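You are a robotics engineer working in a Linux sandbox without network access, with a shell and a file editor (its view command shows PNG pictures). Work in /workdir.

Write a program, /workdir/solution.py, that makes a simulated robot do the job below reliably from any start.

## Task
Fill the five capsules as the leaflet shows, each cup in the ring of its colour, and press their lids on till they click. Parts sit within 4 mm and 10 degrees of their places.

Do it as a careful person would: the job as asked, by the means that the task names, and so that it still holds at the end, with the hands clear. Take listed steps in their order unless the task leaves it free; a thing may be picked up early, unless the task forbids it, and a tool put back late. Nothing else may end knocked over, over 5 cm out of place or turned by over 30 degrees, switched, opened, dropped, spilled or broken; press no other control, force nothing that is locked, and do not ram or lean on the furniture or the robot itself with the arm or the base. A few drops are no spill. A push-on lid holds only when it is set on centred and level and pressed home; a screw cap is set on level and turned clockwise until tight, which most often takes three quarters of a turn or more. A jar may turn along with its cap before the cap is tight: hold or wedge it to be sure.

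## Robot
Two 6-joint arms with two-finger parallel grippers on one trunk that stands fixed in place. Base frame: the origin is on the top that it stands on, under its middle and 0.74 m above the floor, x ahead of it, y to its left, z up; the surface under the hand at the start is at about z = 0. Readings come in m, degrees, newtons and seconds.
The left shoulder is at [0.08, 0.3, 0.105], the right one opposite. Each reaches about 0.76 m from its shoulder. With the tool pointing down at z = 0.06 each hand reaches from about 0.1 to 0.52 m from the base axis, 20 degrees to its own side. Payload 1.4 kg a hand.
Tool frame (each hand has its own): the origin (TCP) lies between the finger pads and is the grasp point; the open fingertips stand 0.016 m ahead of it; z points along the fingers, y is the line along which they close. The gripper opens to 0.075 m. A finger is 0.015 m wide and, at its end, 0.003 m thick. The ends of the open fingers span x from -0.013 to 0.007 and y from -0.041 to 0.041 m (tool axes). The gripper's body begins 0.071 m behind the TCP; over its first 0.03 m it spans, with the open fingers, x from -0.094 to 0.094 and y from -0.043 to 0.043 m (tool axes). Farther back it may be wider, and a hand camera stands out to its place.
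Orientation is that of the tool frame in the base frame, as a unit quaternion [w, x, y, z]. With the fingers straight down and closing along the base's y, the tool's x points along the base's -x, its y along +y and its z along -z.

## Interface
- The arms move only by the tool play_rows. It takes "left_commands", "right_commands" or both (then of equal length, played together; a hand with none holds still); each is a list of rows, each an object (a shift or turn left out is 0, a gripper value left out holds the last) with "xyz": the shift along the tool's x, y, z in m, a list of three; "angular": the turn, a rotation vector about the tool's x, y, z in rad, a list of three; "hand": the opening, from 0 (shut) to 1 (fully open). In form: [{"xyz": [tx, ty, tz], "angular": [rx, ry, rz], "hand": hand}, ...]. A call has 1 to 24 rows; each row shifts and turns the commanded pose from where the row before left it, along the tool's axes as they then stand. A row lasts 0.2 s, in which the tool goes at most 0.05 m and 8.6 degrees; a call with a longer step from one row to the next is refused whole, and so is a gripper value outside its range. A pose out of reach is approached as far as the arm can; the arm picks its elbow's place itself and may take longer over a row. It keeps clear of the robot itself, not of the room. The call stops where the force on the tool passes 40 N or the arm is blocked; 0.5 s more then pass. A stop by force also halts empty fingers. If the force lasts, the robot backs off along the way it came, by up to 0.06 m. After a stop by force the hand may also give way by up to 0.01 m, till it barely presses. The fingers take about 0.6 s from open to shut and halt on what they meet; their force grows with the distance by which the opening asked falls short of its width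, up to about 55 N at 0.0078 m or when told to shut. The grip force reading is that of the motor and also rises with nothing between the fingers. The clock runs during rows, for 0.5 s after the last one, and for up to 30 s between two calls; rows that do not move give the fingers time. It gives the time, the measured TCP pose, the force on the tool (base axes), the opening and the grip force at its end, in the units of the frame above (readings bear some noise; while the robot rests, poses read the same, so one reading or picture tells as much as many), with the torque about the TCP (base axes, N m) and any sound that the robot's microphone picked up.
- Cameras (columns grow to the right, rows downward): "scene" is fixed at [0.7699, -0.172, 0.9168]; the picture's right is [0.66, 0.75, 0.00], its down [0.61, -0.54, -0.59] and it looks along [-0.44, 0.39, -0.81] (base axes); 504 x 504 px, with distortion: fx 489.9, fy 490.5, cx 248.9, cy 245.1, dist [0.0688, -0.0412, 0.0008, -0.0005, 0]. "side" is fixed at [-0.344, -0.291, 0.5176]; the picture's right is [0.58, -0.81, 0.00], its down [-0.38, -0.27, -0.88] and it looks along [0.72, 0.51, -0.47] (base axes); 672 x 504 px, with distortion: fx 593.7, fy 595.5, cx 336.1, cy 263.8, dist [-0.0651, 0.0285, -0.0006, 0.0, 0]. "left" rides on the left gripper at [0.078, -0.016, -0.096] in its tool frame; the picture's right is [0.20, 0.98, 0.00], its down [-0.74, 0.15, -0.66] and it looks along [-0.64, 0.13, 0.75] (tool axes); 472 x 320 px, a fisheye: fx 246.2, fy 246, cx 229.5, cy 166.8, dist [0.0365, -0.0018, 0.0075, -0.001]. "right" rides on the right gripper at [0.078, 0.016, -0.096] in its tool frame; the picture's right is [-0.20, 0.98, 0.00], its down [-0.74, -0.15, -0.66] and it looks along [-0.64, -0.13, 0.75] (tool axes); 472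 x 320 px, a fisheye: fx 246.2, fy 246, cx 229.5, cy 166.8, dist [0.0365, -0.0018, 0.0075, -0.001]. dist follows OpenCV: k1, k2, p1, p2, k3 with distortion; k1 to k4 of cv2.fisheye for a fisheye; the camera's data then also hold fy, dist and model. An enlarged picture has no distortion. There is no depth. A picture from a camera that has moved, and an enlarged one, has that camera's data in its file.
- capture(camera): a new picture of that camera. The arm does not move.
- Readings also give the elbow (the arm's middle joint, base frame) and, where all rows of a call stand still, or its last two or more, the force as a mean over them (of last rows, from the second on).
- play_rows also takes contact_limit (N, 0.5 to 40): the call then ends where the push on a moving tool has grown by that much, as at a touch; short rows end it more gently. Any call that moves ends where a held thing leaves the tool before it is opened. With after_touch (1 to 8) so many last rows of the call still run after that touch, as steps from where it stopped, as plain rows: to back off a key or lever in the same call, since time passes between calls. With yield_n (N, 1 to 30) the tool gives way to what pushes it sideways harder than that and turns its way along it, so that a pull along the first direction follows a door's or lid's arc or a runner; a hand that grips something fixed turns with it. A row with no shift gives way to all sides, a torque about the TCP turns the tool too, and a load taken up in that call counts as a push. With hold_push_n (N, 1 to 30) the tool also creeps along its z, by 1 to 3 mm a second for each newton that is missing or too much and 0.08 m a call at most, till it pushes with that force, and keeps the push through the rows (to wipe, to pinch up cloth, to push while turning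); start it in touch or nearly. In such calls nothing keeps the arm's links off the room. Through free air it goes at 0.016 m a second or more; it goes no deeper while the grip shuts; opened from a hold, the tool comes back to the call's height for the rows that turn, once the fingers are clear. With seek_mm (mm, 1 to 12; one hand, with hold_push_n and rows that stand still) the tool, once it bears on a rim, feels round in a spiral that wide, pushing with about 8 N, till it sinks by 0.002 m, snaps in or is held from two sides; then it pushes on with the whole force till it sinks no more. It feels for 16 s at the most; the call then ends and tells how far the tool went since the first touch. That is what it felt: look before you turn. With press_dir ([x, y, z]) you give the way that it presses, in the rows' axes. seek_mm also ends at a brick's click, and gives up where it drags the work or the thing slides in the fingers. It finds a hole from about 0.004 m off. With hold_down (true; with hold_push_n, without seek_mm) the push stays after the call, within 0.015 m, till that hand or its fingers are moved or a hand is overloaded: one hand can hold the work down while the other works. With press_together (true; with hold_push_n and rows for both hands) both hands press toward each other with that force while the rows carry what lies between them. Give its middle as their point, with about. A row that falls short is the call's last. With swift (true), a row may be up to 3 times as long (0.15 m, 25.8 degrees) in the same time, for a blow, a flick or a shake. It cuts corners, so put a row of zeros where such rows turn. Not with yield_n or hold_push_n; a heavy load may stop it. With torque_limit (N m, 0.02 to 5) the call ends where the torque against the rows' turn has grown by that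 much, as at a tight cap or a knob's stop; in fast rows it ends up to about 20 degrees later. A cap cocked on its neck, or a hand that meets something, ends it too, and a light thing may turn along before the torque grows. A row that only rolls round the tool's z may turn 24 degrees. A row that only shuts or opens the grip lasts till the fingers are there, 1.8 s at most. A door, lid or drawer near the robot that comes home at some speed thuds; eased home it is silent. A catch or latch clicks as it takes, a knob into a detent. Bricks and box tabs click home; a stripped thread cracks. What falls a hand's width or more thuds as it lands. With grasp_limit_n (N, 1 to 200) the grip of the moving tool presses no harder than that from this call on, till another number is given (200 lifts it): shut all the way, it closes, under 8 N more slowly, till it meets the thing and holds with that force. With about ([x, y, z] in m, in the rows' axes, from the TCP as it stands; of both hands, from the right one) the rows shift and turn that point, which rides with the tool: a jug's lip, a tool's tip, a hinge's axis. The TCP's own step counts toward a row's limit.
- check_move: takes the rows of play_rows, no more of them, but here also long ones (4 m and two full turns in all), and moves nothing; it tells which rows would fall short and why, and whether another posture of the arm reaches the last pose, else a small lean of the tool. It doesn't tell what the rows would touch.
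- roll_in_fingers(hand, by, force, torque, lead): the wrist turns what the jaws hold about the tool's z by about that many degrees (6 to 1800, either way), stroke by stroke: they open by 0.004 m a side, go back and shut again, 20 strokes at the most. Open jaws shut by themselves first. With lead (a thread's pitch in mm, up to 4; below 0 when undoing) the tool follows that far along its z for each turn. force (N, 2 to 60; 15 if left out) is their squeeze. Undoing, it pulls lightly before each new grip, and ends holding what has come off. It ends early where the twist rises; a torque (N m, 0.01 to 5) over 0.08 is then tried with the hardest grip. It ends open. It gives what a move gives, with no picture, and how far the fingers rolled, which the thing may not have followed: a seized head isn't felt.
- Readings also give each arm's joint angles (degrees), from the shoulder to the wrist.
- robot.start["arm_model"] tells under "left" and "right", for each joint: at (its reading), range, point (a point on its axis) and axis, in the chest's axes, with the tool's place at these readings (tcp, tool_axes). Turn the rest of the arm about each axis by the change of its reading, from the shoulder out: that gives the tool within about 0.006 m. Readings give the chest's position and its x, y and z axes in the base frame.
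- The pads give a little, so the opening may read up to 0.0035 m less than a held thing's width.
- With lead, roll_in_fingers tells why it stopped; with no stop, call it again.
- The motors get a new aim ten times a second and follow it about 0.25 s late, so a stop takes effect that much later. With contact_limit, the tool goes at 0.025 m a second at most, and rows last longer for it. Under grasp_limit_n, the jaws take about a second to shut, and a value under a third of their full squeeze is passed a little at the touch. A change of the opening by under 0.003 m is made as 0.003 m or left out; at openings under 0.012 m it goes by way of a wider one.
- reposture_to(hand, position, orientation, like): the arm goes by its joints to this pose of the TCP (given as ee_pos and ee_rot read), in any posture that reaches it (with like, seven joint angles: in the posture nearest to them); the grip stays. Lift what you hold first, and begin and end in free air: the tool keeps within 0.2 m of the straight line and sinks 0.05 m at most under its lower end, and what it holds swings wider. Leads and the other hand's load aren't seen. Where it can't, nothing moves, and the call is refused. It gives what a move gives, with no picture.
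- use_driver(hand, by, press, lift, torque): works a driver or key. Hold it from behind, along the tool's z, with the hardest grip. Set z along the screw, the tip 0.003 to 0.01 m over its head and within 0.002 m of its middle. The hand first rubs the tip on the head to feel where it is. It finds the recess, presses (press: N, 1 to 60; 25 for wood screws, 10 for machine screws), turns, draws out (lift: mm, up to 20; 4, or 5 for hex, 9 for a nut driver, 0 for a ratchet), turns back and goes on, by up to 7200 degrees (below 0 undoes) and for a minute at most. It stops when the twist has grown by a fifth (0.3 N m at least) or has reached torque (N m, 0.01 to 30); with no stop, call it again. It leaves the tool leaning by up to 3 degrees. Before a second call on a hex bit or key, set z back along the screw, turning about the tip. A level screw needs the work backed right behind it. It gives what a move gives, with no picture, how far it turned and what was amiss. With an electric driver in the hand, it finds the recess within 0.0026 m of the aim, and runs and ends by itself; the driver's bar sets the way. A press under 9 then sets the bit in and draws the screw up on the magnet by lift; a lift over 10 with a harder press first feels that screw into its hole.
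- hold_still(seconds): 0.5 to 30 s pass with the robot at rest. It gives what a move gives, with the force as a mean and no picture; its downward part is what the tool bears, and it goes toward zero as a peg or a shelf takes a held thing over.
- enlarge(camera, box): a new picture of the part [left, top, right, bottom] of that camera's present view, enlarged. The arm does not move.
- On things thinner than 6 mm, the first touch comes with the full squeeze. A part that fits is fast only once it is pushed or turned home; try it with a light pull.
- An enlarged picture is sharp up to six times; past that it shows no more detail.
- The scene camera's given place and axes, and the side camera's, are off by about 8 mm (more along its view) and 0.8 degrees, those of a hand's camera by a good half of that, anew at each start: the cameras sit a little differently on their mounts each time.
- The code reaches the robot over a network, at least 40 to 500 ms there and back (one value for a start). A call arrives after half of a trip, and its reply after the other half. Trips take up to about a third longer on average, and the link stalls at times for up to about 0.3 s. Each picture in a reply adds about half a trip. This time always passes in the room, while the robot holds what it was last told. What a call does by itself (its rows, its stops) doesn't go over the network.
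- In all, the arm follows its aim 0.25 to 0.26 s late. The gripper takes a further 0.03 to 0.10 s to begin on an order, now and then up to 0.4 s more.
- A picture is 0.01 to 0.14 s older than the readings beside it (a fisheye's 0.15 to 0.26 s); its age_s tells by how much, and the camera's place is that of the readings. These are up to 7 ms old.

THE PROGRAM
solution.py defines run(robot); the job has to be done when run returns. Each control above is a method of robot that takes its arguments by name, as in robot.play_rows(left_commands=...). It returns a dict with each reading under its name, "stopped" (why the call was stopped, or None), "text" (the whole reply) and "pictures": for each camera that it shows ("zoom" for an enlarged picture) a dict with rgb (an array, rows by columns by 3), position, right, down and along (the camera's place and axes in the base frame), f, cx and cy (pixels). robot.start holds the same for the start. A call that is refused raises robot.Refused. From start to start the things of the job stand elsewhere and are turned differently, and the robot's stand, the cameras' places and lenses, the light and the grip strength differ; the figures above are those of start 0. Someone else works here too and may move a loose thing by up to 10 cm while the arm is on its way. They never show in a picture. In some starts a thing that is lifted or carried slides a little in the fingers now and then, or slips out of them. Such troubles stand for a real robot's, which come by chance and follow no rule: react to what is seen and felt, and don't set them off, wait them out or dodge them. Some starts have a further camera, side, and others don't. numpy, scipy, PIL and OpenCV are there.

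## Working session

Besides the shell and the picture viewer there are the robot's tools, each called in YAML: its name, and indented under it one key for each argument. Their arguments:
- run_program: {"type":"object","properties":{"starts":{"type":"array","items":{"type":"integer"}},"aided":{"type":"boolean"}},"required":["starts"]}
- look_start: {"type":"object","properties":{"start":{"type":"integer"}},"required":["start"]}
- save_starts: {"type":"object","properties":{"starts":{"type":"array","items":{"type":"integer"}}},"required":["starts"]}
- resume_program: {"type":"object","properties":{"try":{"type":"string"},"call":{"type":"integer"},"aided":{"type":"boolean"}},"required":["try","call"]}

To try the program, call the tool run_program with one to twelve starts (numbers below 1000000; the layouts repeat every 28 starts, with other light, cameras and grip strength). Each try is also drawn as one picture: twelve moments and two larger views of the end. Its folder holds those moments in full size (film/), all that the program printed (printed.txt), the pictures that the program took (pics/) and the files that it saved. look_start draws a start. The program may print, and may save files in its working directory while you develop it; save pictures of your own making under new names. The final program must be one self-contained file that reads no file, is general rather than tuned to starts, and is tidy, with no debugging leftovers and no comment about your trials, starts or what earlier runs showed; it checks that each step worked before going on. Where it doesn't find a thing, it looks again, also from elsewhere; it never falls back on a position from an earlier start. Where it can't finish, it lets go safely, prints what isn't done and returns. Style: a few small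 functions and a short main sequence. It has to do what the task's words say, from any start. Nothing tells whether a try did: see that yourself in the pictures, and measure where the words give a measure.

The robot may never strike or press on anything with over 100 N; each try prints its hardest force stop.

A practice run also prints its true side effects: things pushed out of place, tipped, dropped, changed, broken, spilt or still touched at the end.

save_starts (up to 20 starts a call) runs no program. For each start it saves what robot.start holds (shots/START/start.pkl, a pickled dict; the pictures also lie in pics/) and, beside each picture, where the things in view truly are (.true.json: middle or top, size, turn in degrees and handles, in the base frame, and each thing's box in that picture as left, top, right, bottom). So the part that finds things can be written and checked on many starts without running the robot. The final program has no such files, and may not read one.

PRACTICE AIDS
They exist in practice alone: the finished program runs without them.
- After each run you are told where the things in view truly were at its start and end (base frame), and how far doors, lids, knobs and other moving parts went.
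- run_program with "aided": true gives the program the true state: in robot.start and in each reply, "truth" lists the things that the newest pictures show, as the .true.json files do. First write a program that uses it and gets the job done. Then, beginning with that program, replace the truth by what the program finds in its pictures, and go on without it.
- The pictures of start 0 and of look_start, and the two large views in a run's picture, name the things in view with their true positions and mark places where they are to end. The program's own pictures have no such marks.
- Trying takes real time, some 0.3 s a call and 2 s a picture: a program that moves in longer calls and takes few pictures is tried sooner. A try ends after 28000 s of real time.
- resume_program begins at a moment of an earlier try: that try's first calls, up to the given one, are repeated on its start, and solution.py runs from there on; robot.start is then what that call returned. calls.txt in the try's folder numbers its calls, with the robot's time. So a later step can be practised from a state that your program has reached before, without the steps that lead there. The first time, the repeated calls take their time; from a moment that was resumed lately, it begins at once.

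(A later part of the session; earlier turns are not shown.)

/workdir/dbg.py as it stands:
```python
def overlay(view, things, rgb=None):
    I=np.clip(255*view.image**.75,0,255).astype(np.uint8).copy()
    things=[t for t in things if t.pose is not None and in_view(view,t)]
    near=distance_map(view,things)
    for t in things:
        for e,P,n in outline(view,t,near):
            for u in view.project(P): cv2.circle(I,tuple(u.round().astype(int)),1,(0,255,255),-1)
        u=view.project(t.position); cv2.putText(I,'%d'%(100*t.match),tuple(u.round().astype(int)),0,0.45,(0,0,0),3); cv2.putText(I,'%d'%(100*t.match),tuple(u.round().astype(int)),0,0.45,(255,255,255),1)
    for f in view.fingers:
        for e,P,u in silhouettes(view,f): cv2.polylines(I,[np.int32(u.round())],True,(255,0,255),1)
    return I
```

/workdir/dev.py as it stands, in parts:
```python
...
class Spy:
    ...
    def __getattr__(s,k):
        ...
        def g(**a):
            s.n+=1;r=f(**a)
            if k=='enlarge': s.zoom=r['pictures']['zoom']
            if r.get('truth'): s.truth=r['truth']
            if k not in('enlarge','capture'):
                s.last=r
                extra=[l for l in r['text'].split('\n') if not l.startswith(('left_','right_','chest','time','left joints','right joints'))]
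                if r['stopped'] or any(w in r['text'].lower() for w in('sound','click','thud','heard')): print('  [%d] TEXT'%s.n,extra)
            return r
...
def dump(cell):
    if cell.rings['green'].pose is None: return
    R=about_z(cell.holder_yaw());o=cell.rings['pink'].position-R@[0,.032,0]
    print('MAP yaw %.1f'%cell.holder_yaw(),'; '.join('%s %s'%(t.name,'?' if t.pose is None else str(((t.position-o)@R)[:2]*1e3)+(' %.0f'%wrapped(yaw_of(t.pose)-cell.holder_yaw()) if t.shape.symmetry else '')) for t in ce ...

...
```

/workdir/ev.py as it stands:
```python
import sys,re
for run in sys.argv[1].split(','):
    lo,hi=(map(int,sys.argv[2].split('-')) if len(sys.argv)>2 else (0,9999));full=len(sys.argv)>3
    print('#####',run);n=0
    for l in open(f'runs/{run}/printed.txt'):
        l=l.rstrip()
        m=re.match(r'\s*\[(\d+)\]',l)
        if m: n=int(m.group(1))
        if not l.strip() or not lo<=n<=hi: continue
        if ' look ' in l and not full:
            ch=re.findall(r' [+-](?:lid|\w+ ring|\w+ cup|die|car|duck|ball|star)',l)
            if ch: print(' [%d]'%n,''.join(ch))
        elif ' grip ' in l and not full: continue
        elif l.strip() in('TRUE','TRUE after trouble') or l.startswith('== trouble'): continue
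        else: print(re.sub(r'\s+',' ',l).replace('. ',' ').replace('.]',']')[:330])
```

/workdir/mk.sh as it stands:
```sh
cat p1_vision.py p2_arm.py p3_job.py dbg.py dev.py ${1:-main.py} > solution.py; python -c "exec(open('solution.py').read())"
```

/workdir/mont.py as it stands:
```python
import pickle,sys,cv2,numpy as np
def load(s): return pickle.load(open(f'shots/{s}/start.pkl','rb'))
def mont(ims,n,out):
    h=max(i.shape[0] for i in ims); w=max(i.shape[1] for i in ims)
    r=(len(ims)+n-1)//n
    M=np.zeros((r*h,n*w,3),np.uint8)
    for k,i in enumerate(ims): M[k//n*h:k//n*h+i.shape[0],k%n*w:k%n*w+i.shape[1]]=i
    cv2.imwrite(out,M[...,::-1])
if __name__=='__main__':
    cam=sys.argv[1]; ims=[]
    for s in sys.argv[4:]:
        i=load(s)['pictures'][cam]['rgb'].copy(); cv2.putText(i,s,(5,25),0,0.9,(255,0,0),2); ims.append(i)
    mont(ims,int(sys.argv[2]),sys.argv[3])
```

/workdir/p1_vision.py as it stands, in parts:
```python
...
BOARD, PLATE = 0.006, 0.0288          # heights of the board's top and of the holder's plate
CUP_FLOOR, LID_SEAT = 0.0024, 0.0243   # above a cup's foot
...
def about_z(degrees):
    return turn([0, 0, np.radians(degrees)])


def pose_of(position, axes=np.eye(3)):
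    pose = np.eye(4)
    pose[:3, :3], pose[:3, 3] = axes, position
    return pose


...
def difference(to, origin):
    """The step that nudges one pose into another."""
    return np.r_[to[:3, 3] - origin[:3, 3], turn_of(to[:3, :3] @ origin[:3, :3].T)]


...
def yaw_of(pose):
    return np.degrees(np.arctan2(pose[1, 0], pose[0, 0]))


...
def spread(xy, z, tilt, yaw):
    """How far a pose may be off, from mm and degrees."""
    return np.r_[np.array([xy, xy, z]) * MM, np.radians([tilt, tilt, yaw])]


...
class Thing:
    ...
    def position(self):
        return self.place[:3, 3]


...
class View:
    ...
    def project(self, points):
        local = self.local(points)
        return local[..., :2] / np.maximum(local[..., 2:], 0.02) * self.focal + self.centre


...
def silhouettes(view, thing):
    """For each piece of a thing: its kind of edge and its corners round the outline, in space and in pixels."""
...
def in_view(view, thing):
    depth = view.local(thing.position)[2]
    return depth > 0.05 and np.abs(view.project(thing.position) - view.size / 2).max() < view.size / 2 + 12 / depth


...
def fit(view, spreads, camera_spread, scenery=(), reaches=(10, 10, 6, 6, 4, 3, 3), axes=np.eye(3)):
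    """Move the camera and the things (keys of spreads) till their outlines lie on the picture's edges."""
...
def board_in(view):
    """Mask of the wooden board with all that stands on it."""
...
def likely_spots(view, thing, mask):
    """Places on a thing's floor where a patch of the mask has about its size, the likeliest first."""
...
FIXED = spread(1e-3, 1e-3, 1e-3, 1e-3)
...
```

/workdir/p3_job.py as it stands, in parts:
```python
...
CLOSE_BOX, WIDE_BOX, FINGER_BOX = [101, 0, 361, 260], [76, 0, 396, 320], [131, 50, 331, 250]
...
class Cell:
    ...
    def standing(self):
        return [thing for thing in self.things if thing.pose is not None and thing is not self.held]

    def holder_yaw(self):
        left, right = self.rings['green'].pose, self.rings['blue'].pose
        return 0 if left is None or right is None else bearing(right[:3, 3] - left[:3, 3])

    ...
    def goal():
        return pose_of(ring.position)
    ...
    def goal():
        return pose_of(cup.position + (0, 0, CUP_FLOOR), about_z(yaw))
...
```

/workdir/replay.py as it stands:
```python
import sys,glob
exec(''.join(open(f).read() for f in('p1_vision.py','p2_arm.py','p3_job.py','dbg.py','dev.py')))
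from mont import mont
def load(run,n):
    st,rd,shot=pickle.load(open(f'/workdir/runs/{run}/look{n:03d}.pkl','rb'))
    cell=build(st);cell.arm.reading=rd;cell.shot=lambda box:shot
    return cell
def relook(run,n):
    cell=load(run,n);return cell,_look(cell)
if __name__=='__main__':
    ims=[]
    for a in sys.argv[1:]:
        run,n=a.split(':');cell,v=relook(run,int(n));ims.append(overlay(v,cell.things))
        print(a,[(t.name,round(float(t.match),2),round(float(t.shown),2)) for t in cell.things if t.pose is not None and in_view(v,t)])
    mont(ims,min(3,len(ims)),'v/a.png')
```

View /workdir/v/a.png

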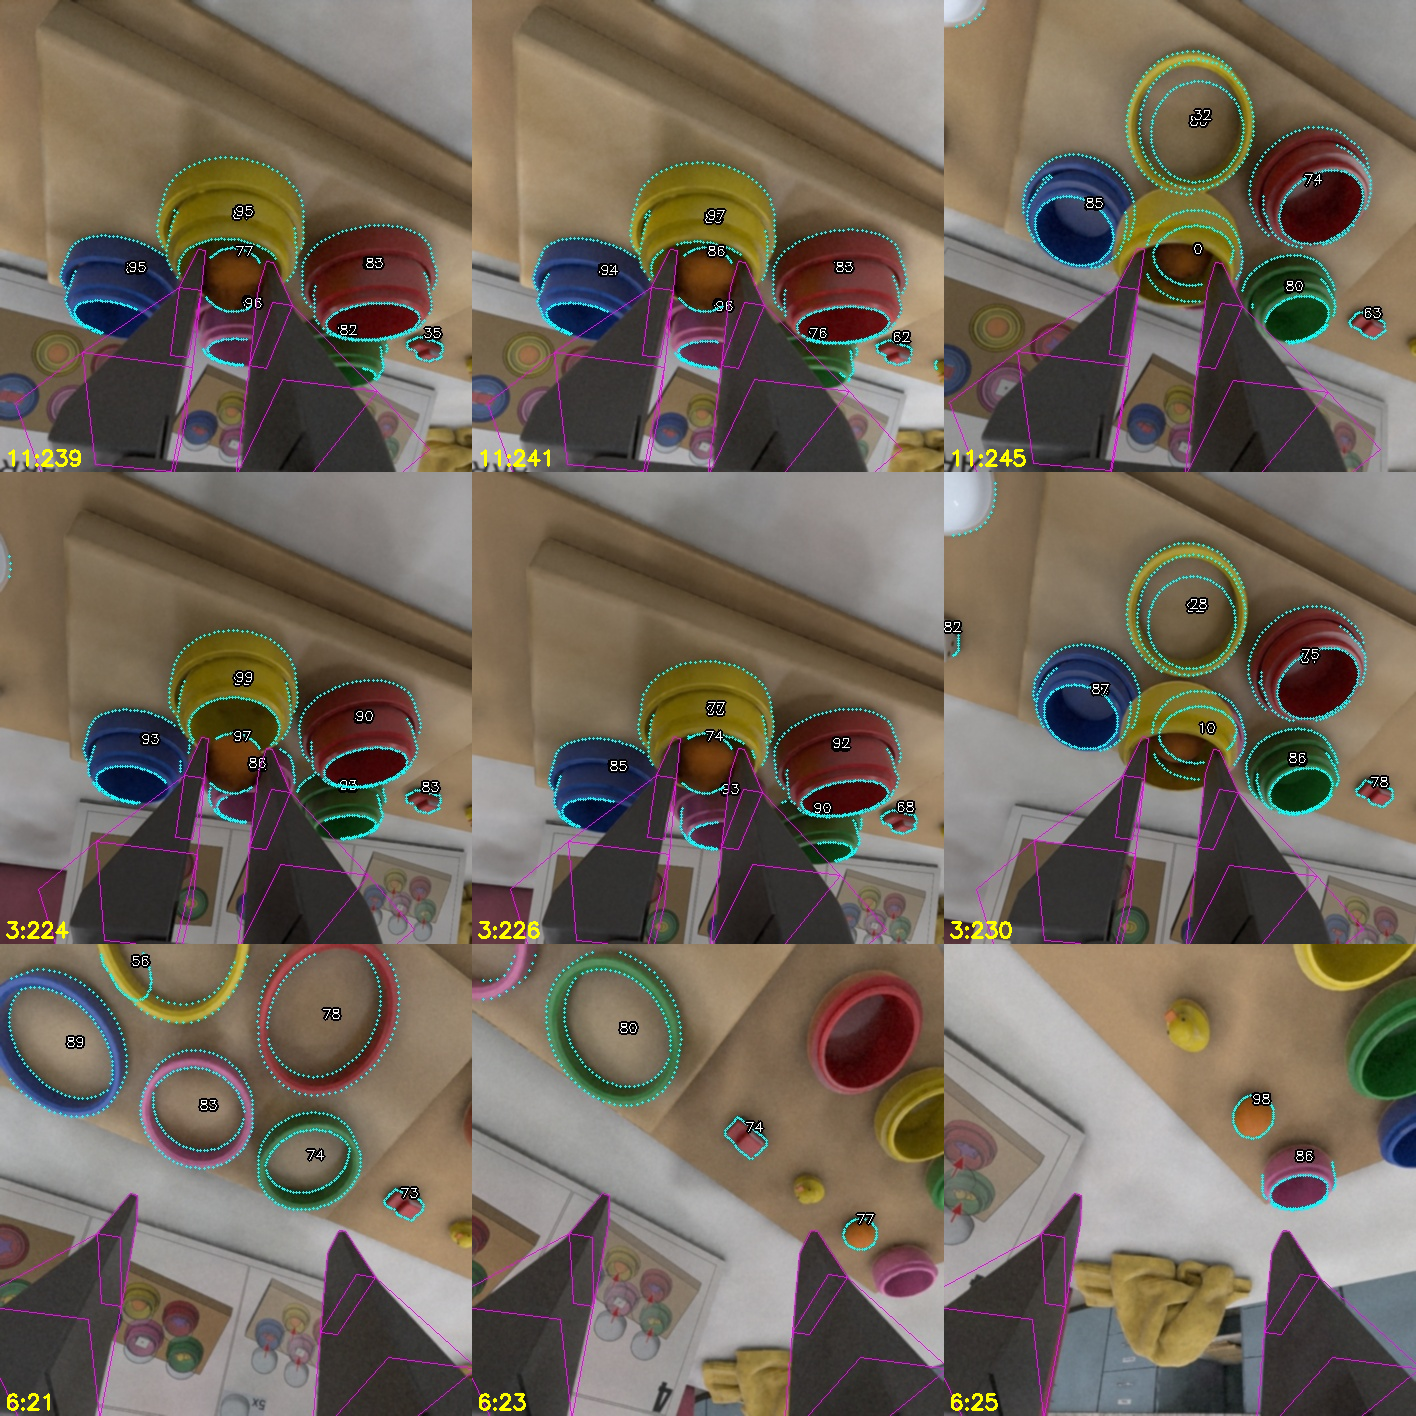

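```bash
cd /workdir && python - <<'E'
s=open('dev.py').read()
s=s.replace("            s.n+=1;r=f(**a)\n","""            s.n+=1;r=f(**a)
            with open('log.pkl','ab') as o: pickle.dump((s.n,k,a,{q:x for q,x in r.items() if q!='pictures'}),o)
""")
open('dev.py','w').write(s)
E
cat > main.py <<'E'
def T(robot,names,tag):
    t=robot.capture(camera='scene')['truth'];t=t['things'] if isinstance(t,dict) else t
    print(tag,'; '.join('%s %s y%.0f t%s'%(x['name'].replace(' capsule',''),np.array(x['centre'])*1e3,x['yaw'],x['tilt']) for x in t if any(n in x['name'] for n in names) and x['centre'][2]>.035))
def run(robot):
    s=robot.start;print(s['text']);N=['lid','green']
    T(robot,N,'before')
    robot.enlarge(camera='left',box=CLOSE_BOX);robot.enlarge(camera='scene',box=[170,240,320,360])
    r=robot.hold_still(seconds=1);print(r['left_contact_force'],r['left_ee_pos']);T(robot,N,'held')
    r=robot.play_rows(left_commands=[{'hand':.056/.075},{}],grasp_limit_n=20);print(r['text']);T(robot,N,'opened')
    robot.enlarge(camera='left',box=CLOSE_BOX)
E
sh mk.sh; sed -n '631,636p' runs/025_start8/calls.txt; head -3 runs/025_start8/calls.txt
```

```text
631 1052.1 s play_rows
632 1052.5 s enlarge
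633 1055.2 s play_rows
634 1056.6 s play_rows
635 1059.1 s play_rows
636 1059.4 s enlarge
1 0.2 s capture
2 3.4 s play_rows
3 3.8 s enlarge
```

resume_program:
  try: "025_start8"
  call: 633
  aided: true

```text
start 8: the program ran to its end; ended at 1062 s after 8 calls; force stops 0; side effects: capsule lid0 is still touched; picture: runs/026_start8/film.png
truly, at the start (base frame, m): capsule holder middle [0.368, 0.141, 0.024], turned -135.0 degrees; green capsule cup middle [0.54, 0.367, 0.021], turned -135.0 degrees; toy duck middle [0.549, 0.269, 0.017], turned -135.0 degrees; pink capsule cup middle [0.637, 0.357, 0.021], turned -135.0 degrees; toy die middle [0.284, 0.004, 0.015], turned -135.0 degrees; blue capsule cup middle [0.583, 0.411, 0.021], turned -135.0 degrees; toy car middle [0.506, 0.226, 0.014], turned -135.0 degrees; red capsule cup middle [0.452, 0.279, 0.021], turned -135.0 degrees; star eraser middle [0.241, -0.041, 0.014], turned -135.0 degrees; yellow capsule cup middle [0.496, 0.323, 0.021], turned -135.0 degrees; bouncy ball middle [0.593, 0.313, 0.017], turned -135.0 degrees; clear capsule lid middle [0.152, -0.128, 0.019], turned -135.0 degrees; clear capsule lid middle [0.23, 0.057, 0.019], turned -135.0 degrees; clear capsule lid middle [0.186, 0.013, 0.019], turned -135.0 degrees; clear capsule lid middle [0.142, -0.03, 0.019], turned -135.0 degrees; clear capsule lid middle [0.098, -0.074, 0.019], turned -135.0 degrees
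truly, at the end (base frame, m): capsule holder middle [0.368, 0.141, 0.024], turned -135.0 degrees; green capsule cup middle [0.437, 0.167, 0.043], turned -163.0 degrees; toy duck middle [0.44, 0.164, 0.042], turned 19.0 degrees; pink capsule cup middle [0.39, 0.119, 0.043], turned 171.0 degrees; toy die middle [0.395, 0.124, 0.04], turned -127.0 degrees; blue capsule cup middle [0.342, 0.072, 0.043], turned 169.0 degrees; toy car middle [0.342, 0.07, 0.039], turned -134.0 degrees; red capsule cup middle [0.37, 0.188, 0.043], turned -152.0 degrees; star eraser middle [0.372, 0.186, 0.039], turned -133.0 degrees; yellow capsule cup middle [0.321, 0.139, 0.043], turned -170.0 degrees; bouncy ball middle [0.324, 0.141, 0.042], turned -160.0 degrees; clear capsule lid middle [0.437, 0.18, 0.063], turned -87.0 degrees; clear capsule lid middle [0.23, 0.057, 0.019], turned -135.0 degrees; clear capsule lid middle [0.186, 0.013, 0.019], turned -135.0 degrees; clear capsule lid middle [0.142, -0.03, 0.019], turned -135.0 degrees; clear capsule lid middle [0.388, 0.143, 0.055], turned -61.0 degrees
time: 1055.2
left_ee_pos: [0.4362, 0.1673, 0.0802]
left_ee_rot: [0.118, 0.198, 0.972, -0.034]
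left_contact_force: [-0.4, 0.1, 1.5]
left_ft_torque: [-0.04, -0.04, -0.05]
left_opening: 0.0478
left_grip_force: 17.5
left_joint angles: [19.0, 25.1, 0.0, 83.2, 57.7, 88.0, -3.7]
left_elbow: [0.185, 0.2569, 0.344]
right_ee_pos: [0.3072, -0.2932, 0.1254]
right_ee_rot: [-0.002, 0.004, 1.0, 0.008]
right_contact_force: [-0.5, -0.4, 0.2]
right_ft_torque: [-0.02, -0.01, 0.01]
right_opening: 0.0751
right_grip_force: 0.1
right_joint angles: [0.7, 4.2, 0.0, 100.2, 75.7, 89.1, 1.2]
right_elbow: [0.0989, -0.2991, 0.368]
left joints allow a turn about the tool's z of: [120.0, -120.0]
chest position: [-0.0, -0.0, 0.1051]
chest axes: [[1.0, 0.0, 0.0], [0.0, 1.0, 0.0], [0.0, 0.0, 1.0]]
before green cup [437. 167.  43.] y-163 t2; clear lid [437. 172.  70.] y-81 t2; clear lid [388. 143.  55.] y-61 t53
[-1.2, 0.7, 0.0] [0.4363, 0.1671, 0.0805]
held green cup [437. 167.  43.] y-163 t2; clear lid [438. 172.  70.] y-81 t2; clear lid [388. 143.  55.] y-61 t53
time: 1060.4
left_ee_pos: [0.4363, 0.1669, 0.0806]
left_ee_rot: [0.118, 0.198, 0.972, -0.033]
left_contact_force: [-0.3, 0.7, 0.0]
left_mean force: [-0.41, 0.16, -0.44]
left_ft_torque: [-0.03, -0.05, 0.03]
left_opening: 0.056
left_grip_force: 0.4
left_joint angles: [19.1, 25.1, 0.0, 83.2, 57.7, 88.0, -3.7]
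left_elbow: [0.185, 0.2569, 0.344]
right_ee_pos: [0.3072, -0.2932, 0.1254]
right_ee_rot: [-0.002, 0.004, 1.0, 0.008]
right_contact_force: [0.3, -0.4, 0.0]
right_mean force: [-0.15, 0.04, -0.15]
right_ft_torque: [-0.04, 0.02, -0.02]
right_opening: 0.0751
right_grip_force: 0.1
right_joint angles: [0.7, 4.2, 0.0, 100.2, 75.7, 89.1, 1.2]
right_elbow: [0.0989, -0.2991, 0.368]
left joints allow a turn about the tool's z of: [120.0, -120.0]
chest position: [-0.0, -0.0, 0.1051]
chest axes: [[1.0, 0.0, 0.0], [0.0, 1.0, 0.0], [0.0, 0.0, 1.0]]
opened green cup [437. 167.  43.] y-163 t0; clear lid [437. 180.  63.] y-87 t27; clear lid [388. 143.  55.] y-61 t53
```

```bash
cd /workdir && cat > t10.py <<'E'
from replay import *
ims=[]
for a in sys.argv[1:]:
    run,n=a.split(':');c,v=relook(run,int(n))
    b=board_in(v)
    I=overlay(v,c.things)
    M=np.zeros(I.shape,np.uint8)
    for k,col in dict(wood=(90,60,30),red=(255,0,0),pink=(255,150,200),green=(0,255,0),blue=(0,0,255),yellow=(255,255,0),orange=(255,128,0),purple=(150,0,255),milky=(255,255,255)).items(): M[v.masks[k]>0]=col
    M[b==0]//=2
    ims+=[I,M]
    known=[t for t in c.standing() if in_view(v,t)]
    for t in c.things:
        if t.pose is None and 'cup' in t.name:
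            sp=likely_spots(v,t,v.masks[t.colour]*b)
            for s in sp:
                t.pose=pose_of(s);fit(v,{t:spread(10,6,.1,20)},FIXED,known,(12,8,6,4,3,3));print(a,t.name,v.project(s).round(),t.position*1e3,round(t.match,2),round(t.shown,2))
            if not len(sp): print(a,t.name,'no spots')
mont(ims,4,'v/a.png')
E
python t10.py 025_start6:23 025_start12:23 025_start10:21 025_start10:23 025_start10:25 025_start16:23
```

```text
025_start6:23 pink cup no spots
025_start6:23 blue cup no spots
025_start6:23 green cup [123. 123.] [425.4 157.4   6.5] 0.05 1.0
025_start6:23 green cup [456. 225.] [483.  374.    5.7] 0.05 0.35
025_start6:23 yellow cup [429. 167.] [438.9 342.8   5.4] 0.98 0.47
025_start6:23 yellow cup [333. 232.] [492.3 297.8   6.7] 0.05 0.96
025_start6:23 red cup [393.  99.] [406.9 304.4   2.5] 0.16 1.0
025_start6:23 red cup [273. 183.] [460.6 246.3   6.7] 0.04 1.0
025_start12:23 pink cup no spots
025_start12:23 blue cup no spots
025_start12:23 red cup [327. 158.] [451.9 262.1  -1.6] 0.18 1.0
025_start12:23 red cup [227. 213.] [493.2 198.8   5.9] 0.03 1.0
025_start10:21 pink cup [165. 153.] [372.6  92.8   5.5] 0.01 1.0
025_start10:21 blue cup no spots
025_start10:21 green cup [301. 204.] [431.  169.9   6.6] 0.08 0.85
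025_start10:21 yellow cup [452. 248.] [490.2 277.4   6.4] 0.1 0.34
025_start10:21 red cup [391. 217.] [456.5 225.5   6.6] 0.04 1.0
025_start10:23 pink cup [435. 253.] [567.4 371.8   9.2] 0.89 0.55
025_start10:23 blue cup no spots
025_start10:23 green cup [133.  27.] [420.4 155.2   6.3] 0.02 0.79
025_start10:23 yellow cup [449.  91.] [433.2 321.1   6.1] 0.56 0.22
025_start10:23 yellow cup [353. 169.] [478.9 286.5   4. ] 0.05 1.0
025_start10:23 red cup [406.  17.] [396.8 279.8   3.7] 0.62 0.27
025_start10:23 red cup [288. 107.] [457.5 225.8   6.6] 0.03 1.0
025_start10:25 pink cup [417. 108.] [562.6 365.1  13.1] 0.3 0.77
025_start10:25 blue cup no spots
025_start10:25 green cup no spots
025_start10:25 yellow cup no spots
025_start10:25 red cup no spots
025_start16:23 pink cup [45. 85.] [417.8 102.7   8.1] 0.12 0.43
025_start16:23 blue cup no spots
025_start16:23 green cup [383. 293.] [587.3 331.3  10.7] 0.81 0.34
025_start16:23 green cup [ 93. 212.] [494.  111.9   6. ] 0.12 0.62
025_start16:23 yellow cup [359. 259.] [537.8 290.5  10.9] 1.0 0.48
025_start16:23 yellow cup [264. 303.] [595.2 235.6   9.7] 0.02 0.94
```

View /workdir/v/a.png

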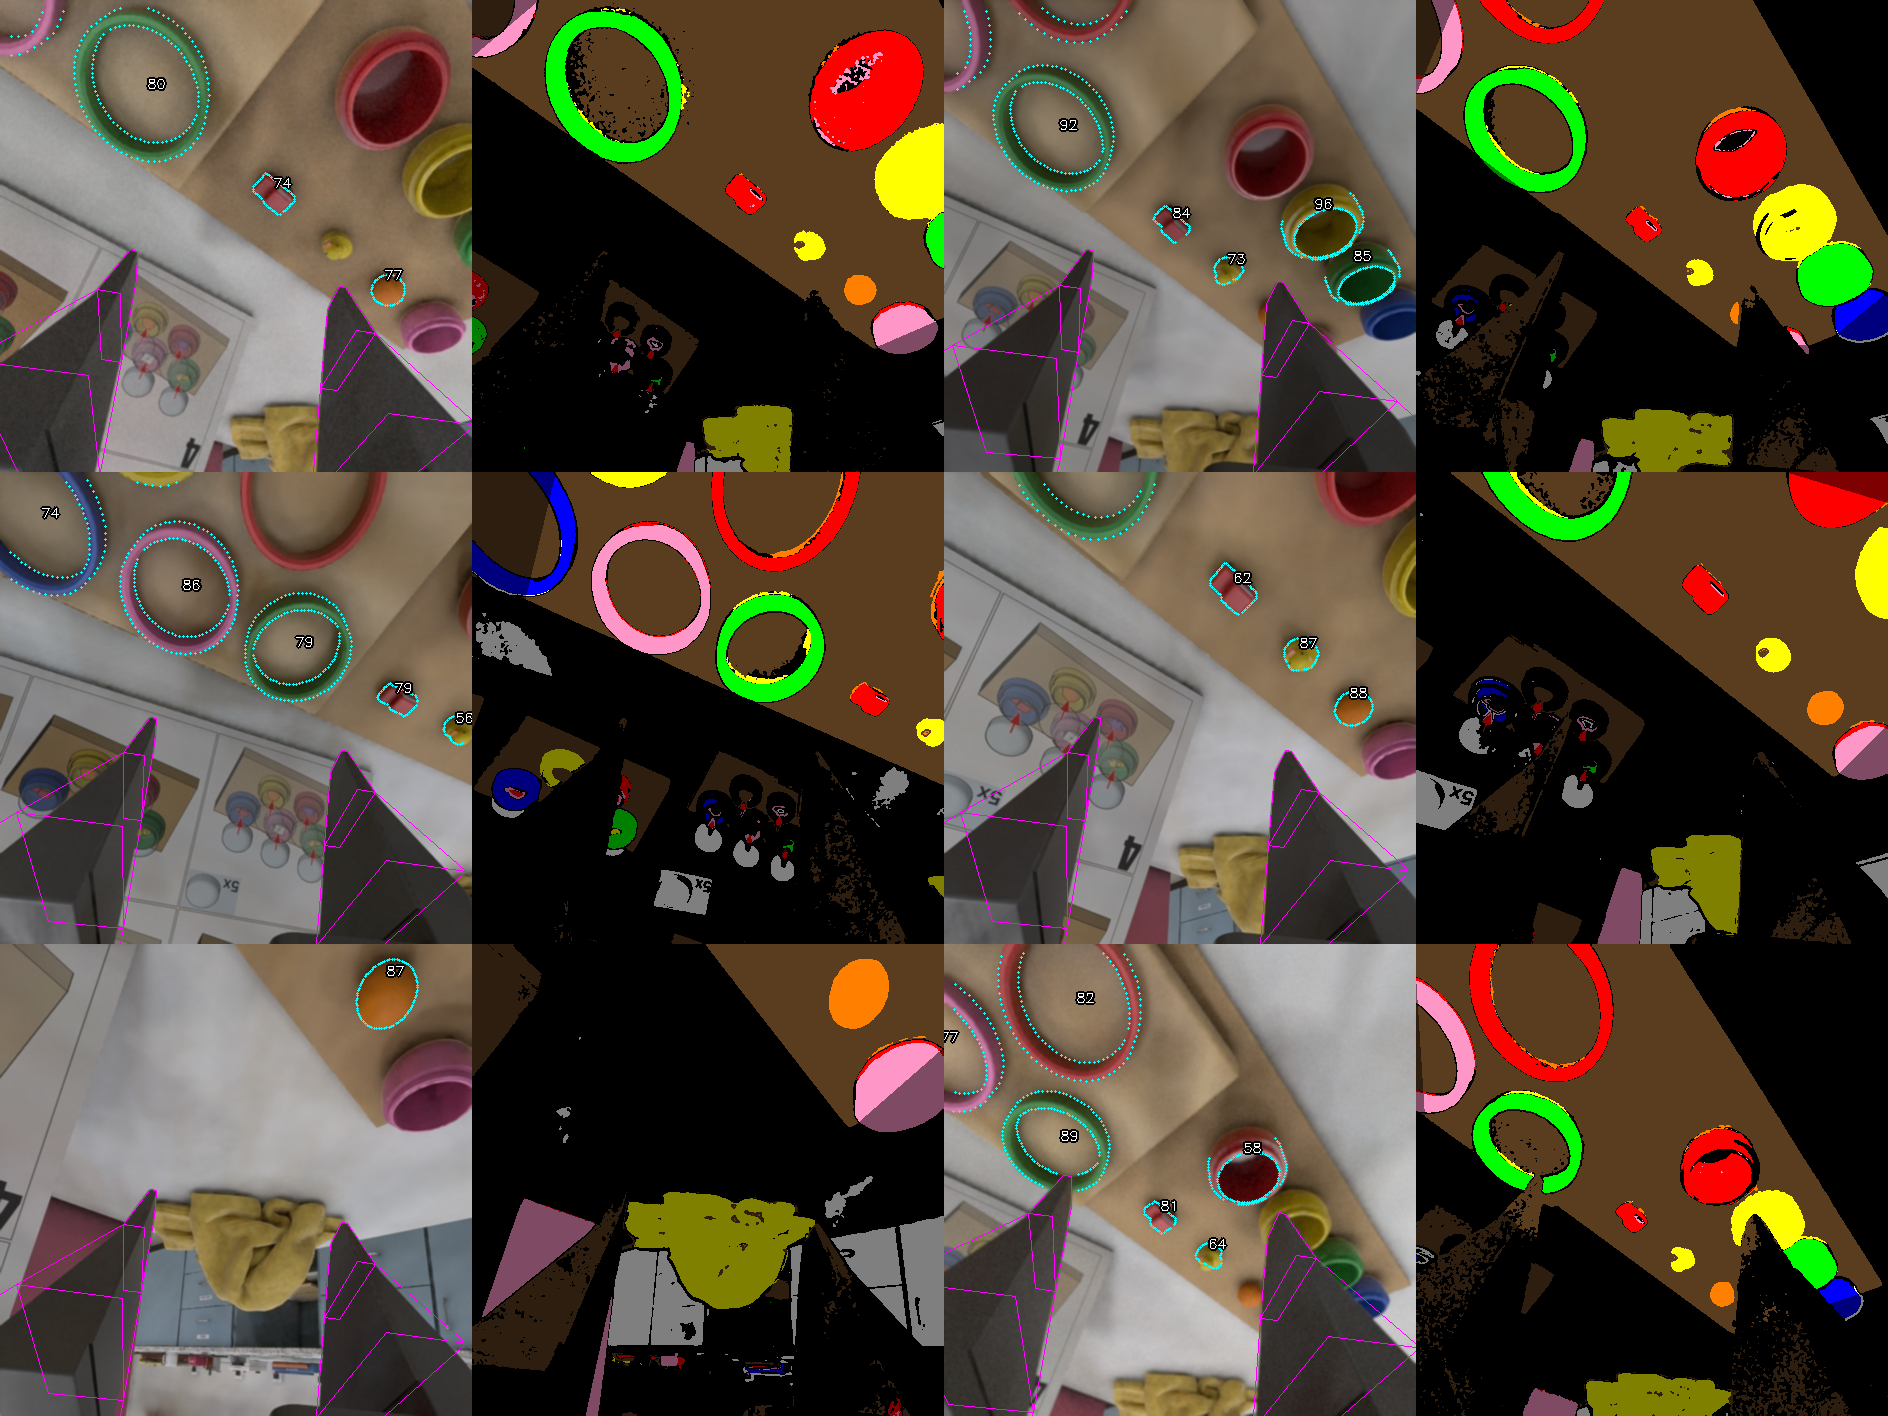

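```bash
cd /workdir && cat > t11.py <<'E'
from replay import *
def looks(run,name,held=False):
    out=[]
    for f in sorted(glob.glob(f'runs/{run}/look*.pkl')):
        n=int(f.split('look')[-1][:-4]);c=load(run,n);t=[t for t in c.things if t.name==name][0]
        if t.pose is not None and t.floor==BOARD and np.linalg.norm(c.arm.goal[:2,3]-t.position[:2])<.02 and c.held is None: out.append(n)
    return out
def crop(c,v,t,half=55,Z=3,model=True):
    u=v.project(t.position+[0,0,t.shape.height*.0005]);x0,y0=np.clip(u-half,0,472-2*half).astype(int)
    I=cv2.resize(np.uint8(np.clip(v.image[y0:y0+2*half,x0:x0+2*half]**.7,0,1)*255),None,fx=Z,fy=Z,interpolation=cv2.INTER_CUBIC)
    if model:
        for e,P,u in silhouettes(v,t): cv2.polylines(I,[np.int32(((u-[x0,y0]+.5)*Z).round())],True,(0,255,255),1)
    return I
if __name__=='__main__':
    ims=[]
    for run in('025_start12','025_start8','025_start5'):
        for name in('duck','car'):
            L=looks(run,name);print(run,name,L)
            for n in L[:3]:
                c,v=relook(run,n);t=[t for t in c.things if t.name==name][0]
                if t.pose is None: continue
                print(n,'%.0f %.2f'%(yaw_of(t.pose)-c.holder_yaw(),t.match),end='; ');ims.append(crop(c,v,t))
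            print()
    mont(ims,6,'v/a.png')
E
python t11.py
```

```text
025_start12 duck [311, 314, 319, 321, 324, 329, 331]
311 1 0.74; 314 1 0.76; 319 1 0.61; 
025_start12 car [351, 353, 356, 361, 364, 366]
351 1 0.76; 353 1 0.72; 356 -2 0.74; 
025_start8 duck [364, 366, 368, 370, 372]
364 244 0.37; 366 243 0.38; 368 243 0.34; 
025_start8 car [392, 394, 397, 399]
392 -0 0.81; 394 -2 0.75; 397 0 0.68; 
025_start5 duck [347, 349, 351, 354, 359, 362, 364]
347 256 0.62; 349 259 0.57; 351 262 0.55; 
025_start5 car [330]
330 -0 0.81; 
```

View /workdir/v/a.png

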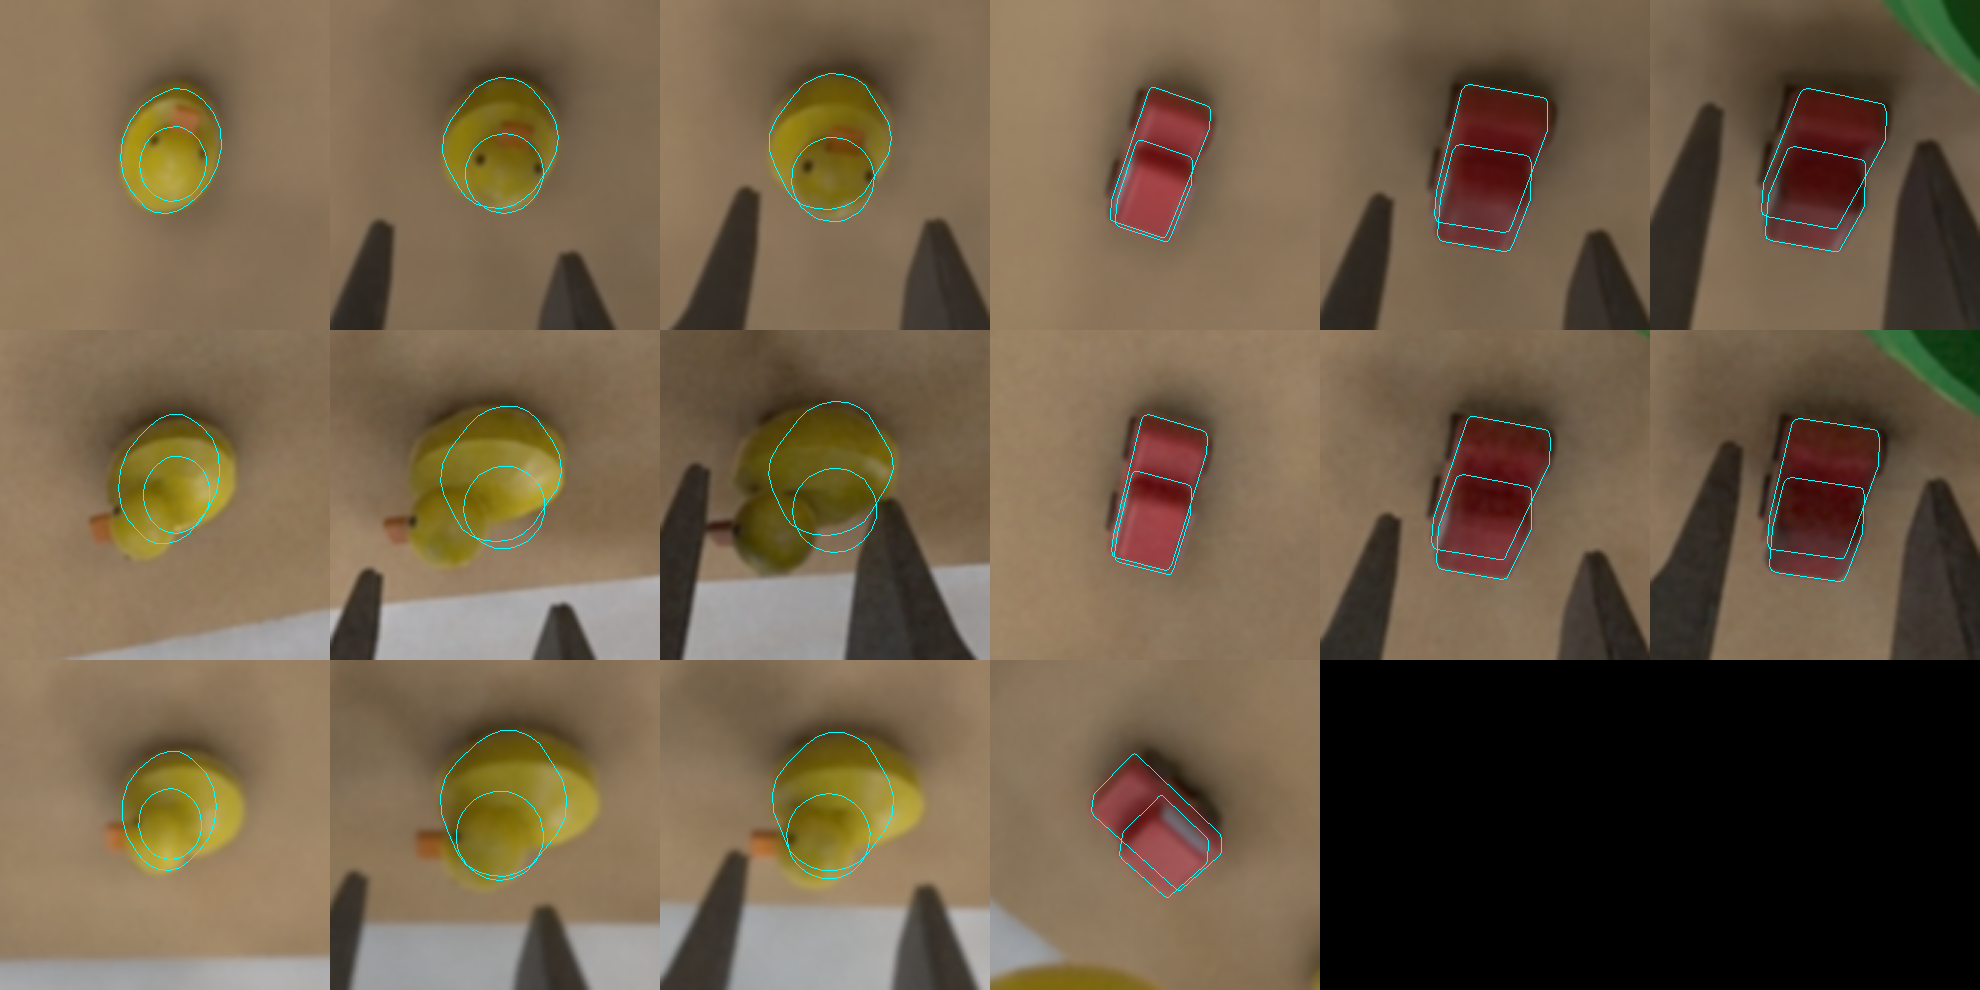

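```bash
cd /workdir && cat > t12.py <<'E'
from t11 import *
def heldlooks(run,name):
    out=[]
    for f in sorted(glob.glob(f'runs/{run}/look*.pkl')):
        n=int(f.split('look')[-1][:-4]);c=load(run,n)
        if c.held and c.held.name==name: out.append(n)
    return out
ims=[]
for run,name,col in(('025_start12','duck','green'),('025_start8','die','pink'),('025_start12','die','pink')):
    for n in heldlooks(run,name):
        c,v=relook(run,n);t=c.held;d=difference(t.pose,pose_of(c.cups[col].position+(0,0,CUP_FLOOR),about_z(c.holder_yaw())))*U
        print(run,n,name,d,'hold',c.hold[:3,3]*1e3,round(t.match,2),'cup-ring',(c.cups[col].position-c.rings[col].position)*1e3);ims.append(crop(c,v,t))
mont(ims,6,'v/a.png')
E
python t12.py
```

```text
025_start12 334 duck [-1.5 -4.5 74.9  1.8 -0.8 -0.8] hold [ 2.3  0.8 31.6] 0.75 cup-ring [-1.2 -0.6 -0.1]
025_start12 336 duck [ 1.1  3.4 29.1  0.2 -0.6  0.1] hold [ 2.8  1.2 31.9] 0.52 cup-ring [-1.2 -0.7 -0.2]
025_start12 338 duck [ 0.4 -0.5 28.8 -0.9 -0.6  0.9] hold [ 2.8  1.2 31.9] 0.63 cup-ring [-1.1 -0.7 -0.2]
025_start12 340 duck [ 1.  -2.1  6.5 -0.2 -0.1 -0.6] hold [ 2.8  1.2 31.9] 0.15 cup-ring [-0.9 -0.5 -0.2]
025_start12 342 duck [ 1.2 -0.   6.9  0.4 -0.2 -1.1] hold [ 2.8  1.2 31.9] 0.12 cup-ring [-0.9 -0.5 -0.3]
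025_start8 502 die [ 1.  -0.2 72.5  0.8 -0.  90.8] hold [ 5.2  0.2 27.6] 0.08 cup-ring [-0.9  1.3  0.1]
025_start8 505 die [-0.2 -2.4 28.3 -0.3  0.1 90.7] hold [ 5.8  0.4 28.1] 1.0 cup-ring [-1.1  1.4  0.1]
025_start8 509 die [ 0.9 -1.  29.2 -0.2 -0.5 89.8] hold [ 5.8  0.3 28.1] 1.0 cup-ring [-1.1  1.4  0.1]
025_start8 511 die [ 1.4 -1.3 10.3 -0.1 -0.5 90.1] hold [ 5.8  0.3 28.1] 0.3 cup-ring [-1.   1.5  0.1]
025_start8 512 die [ 1.4 -1.4 10.3 -0.1 -0.5 90.1] hold [ 5.8  0.3 28.1] 0.3 cup-ring [-1.   1.4  0. ]
025_start12 474 die [-1.4  3.  73.2 -0.2  0.3 91.1] hold [ 3.8 -0.4 27. ] 0.4 cup-ring [-1.9  0.2 -0.2]
025_start12 476 die [-2.1 -2.2 30.3 -0.   0.  89.2] hold [ 3.2  0.2 26.4] 1.0 cup-ring [-1.9  0.2 -0.2]
025_start12 478 die [-1.   0.3 30.1  0.3 -0.8 90.5] hold [ 3.2  0.2 26.4] 1.0 cup-ring [-1.9  0.2 -0.2]
025_start12 480 die [-0.5  2.   8.6  0.2  0.3 90.1] hold [ 3.2  0.2 26.4] 0.29 cup-ring [-1.2  0.1 -0.1]
025_start12 482 die [-0.7 -0.2  8.7 -0.1  0.8 89.4] hold [ 3.2  0.2 26.4] 0.29 cup-ring [-1.8  0.4 -0.2]
```

View /workdir/v/a.png

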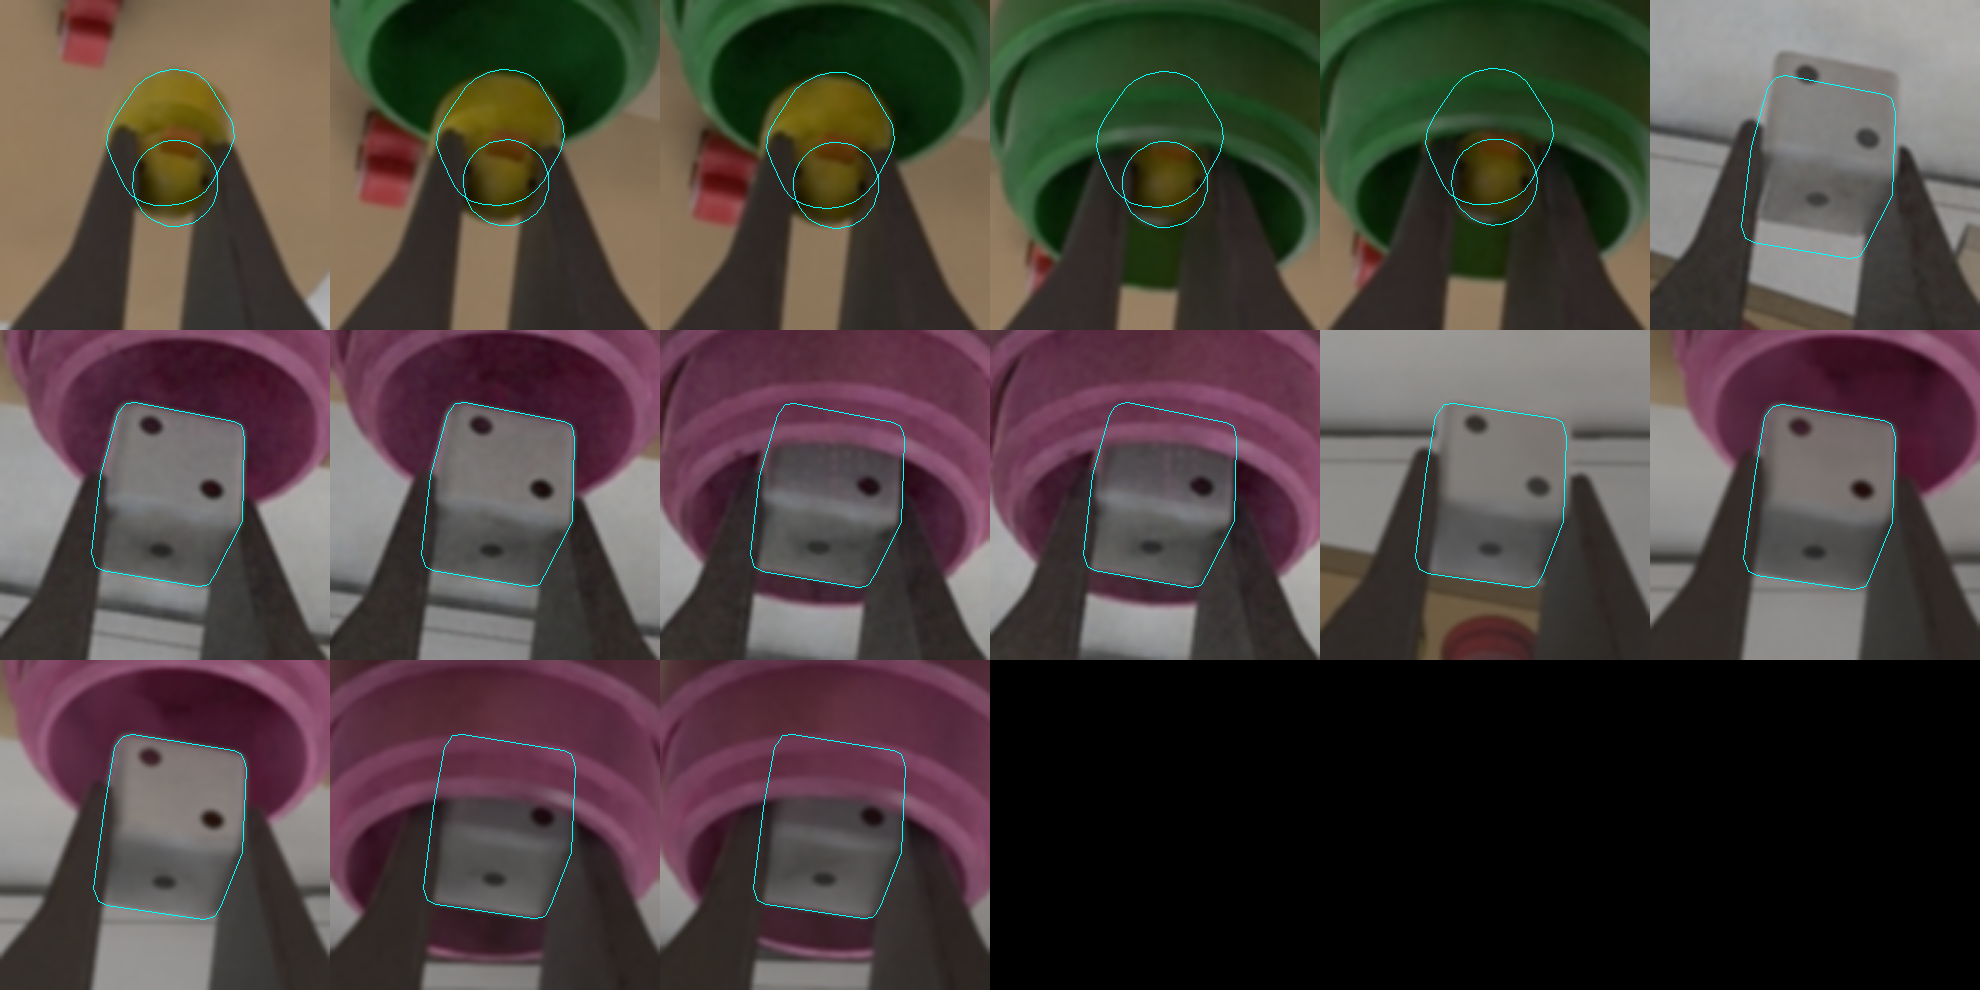

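```bash
cd /workdir && cat > main.py <<'E'
def T(robot,names,tag):
    t=robot.capture(camera='scene')['truth'];t=t['things'] if isinstance(t,dict) else t
    print(tag,'; '.join('%s %s y%.0f t%s'%(x['name'].replace(' capsule',''),np.array(x['centre'])*1e3,x['yaw'],x['tilt']) for x in t if any(n in x['name'] for n in names) and x['centre'][2]>.035))
def P(r): print({k[5:]:r[k] for k in('left_ee_pos','left_contact_force','left_opening','left_grip_force')})
def run(robot):
    s=robot.start;P(s);N=['die','pink']
    T(robot,N,'before')
    r=robot.play_rows(left_commands=[{'hand':(s['left_opening']+.004)/.075},{}],grasp_limit_n=20);P(r);T(robot,N,'opened')
    robot.enlarge(camera='left',box=CLOSE_BOX)
E
sh mk.sh; python ev.py 025_start8 509-516 full | cut -c1-150
```

```text
##### 025_start8
 [509] look 0.4s miss [-0.2 -0.1 0.8 -0.2 0.6 0.2] jump [ 0.6 0.4 -0.1 0.1 0.1 0.1] hold [ 5.8 0.3 28.1 -0.5 -0.2] m1.00
 [511] look 1.0s miss [-0.3 0.6 -0.7 -0.1 0.4 -0 ] jump [-0.3 -0.9 0.1 -0 -0.1 -0.1] hold [ 5.8 0.3 28.1 -0.4 -0.3] m0.30 red cup?0.45 die?0.30
 [512] look 0.6s miss [ 0.4 -0.9 0.2 0.1 0.1 -0 ] jump [ 0.1 -0 0 -0 -0 0 ] hold [ 5.8 0.3 28.1 -0.4 -0.2] m0.30 die?0.30
 [513] grip 21.4 -> 21.5 mm, 0.1 N
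 [516] look 0.6s miss [ 1.5 0.5 -1.8 -0.3 0.3 0.3] jump [-1.2 -0.5 -0.1 0.5 0.1 -0.1] -die
 inspect die [ 5.5 3.5 0 -0 -0 8.1] m0.70 s1.00
the die is 6.5 mm and 8 degrees off
 TRUE pink cup [390 120 43] y172 t0; toy die [395 124 40] y-126 t0
== put_toy pink True: call 517, t=861
```

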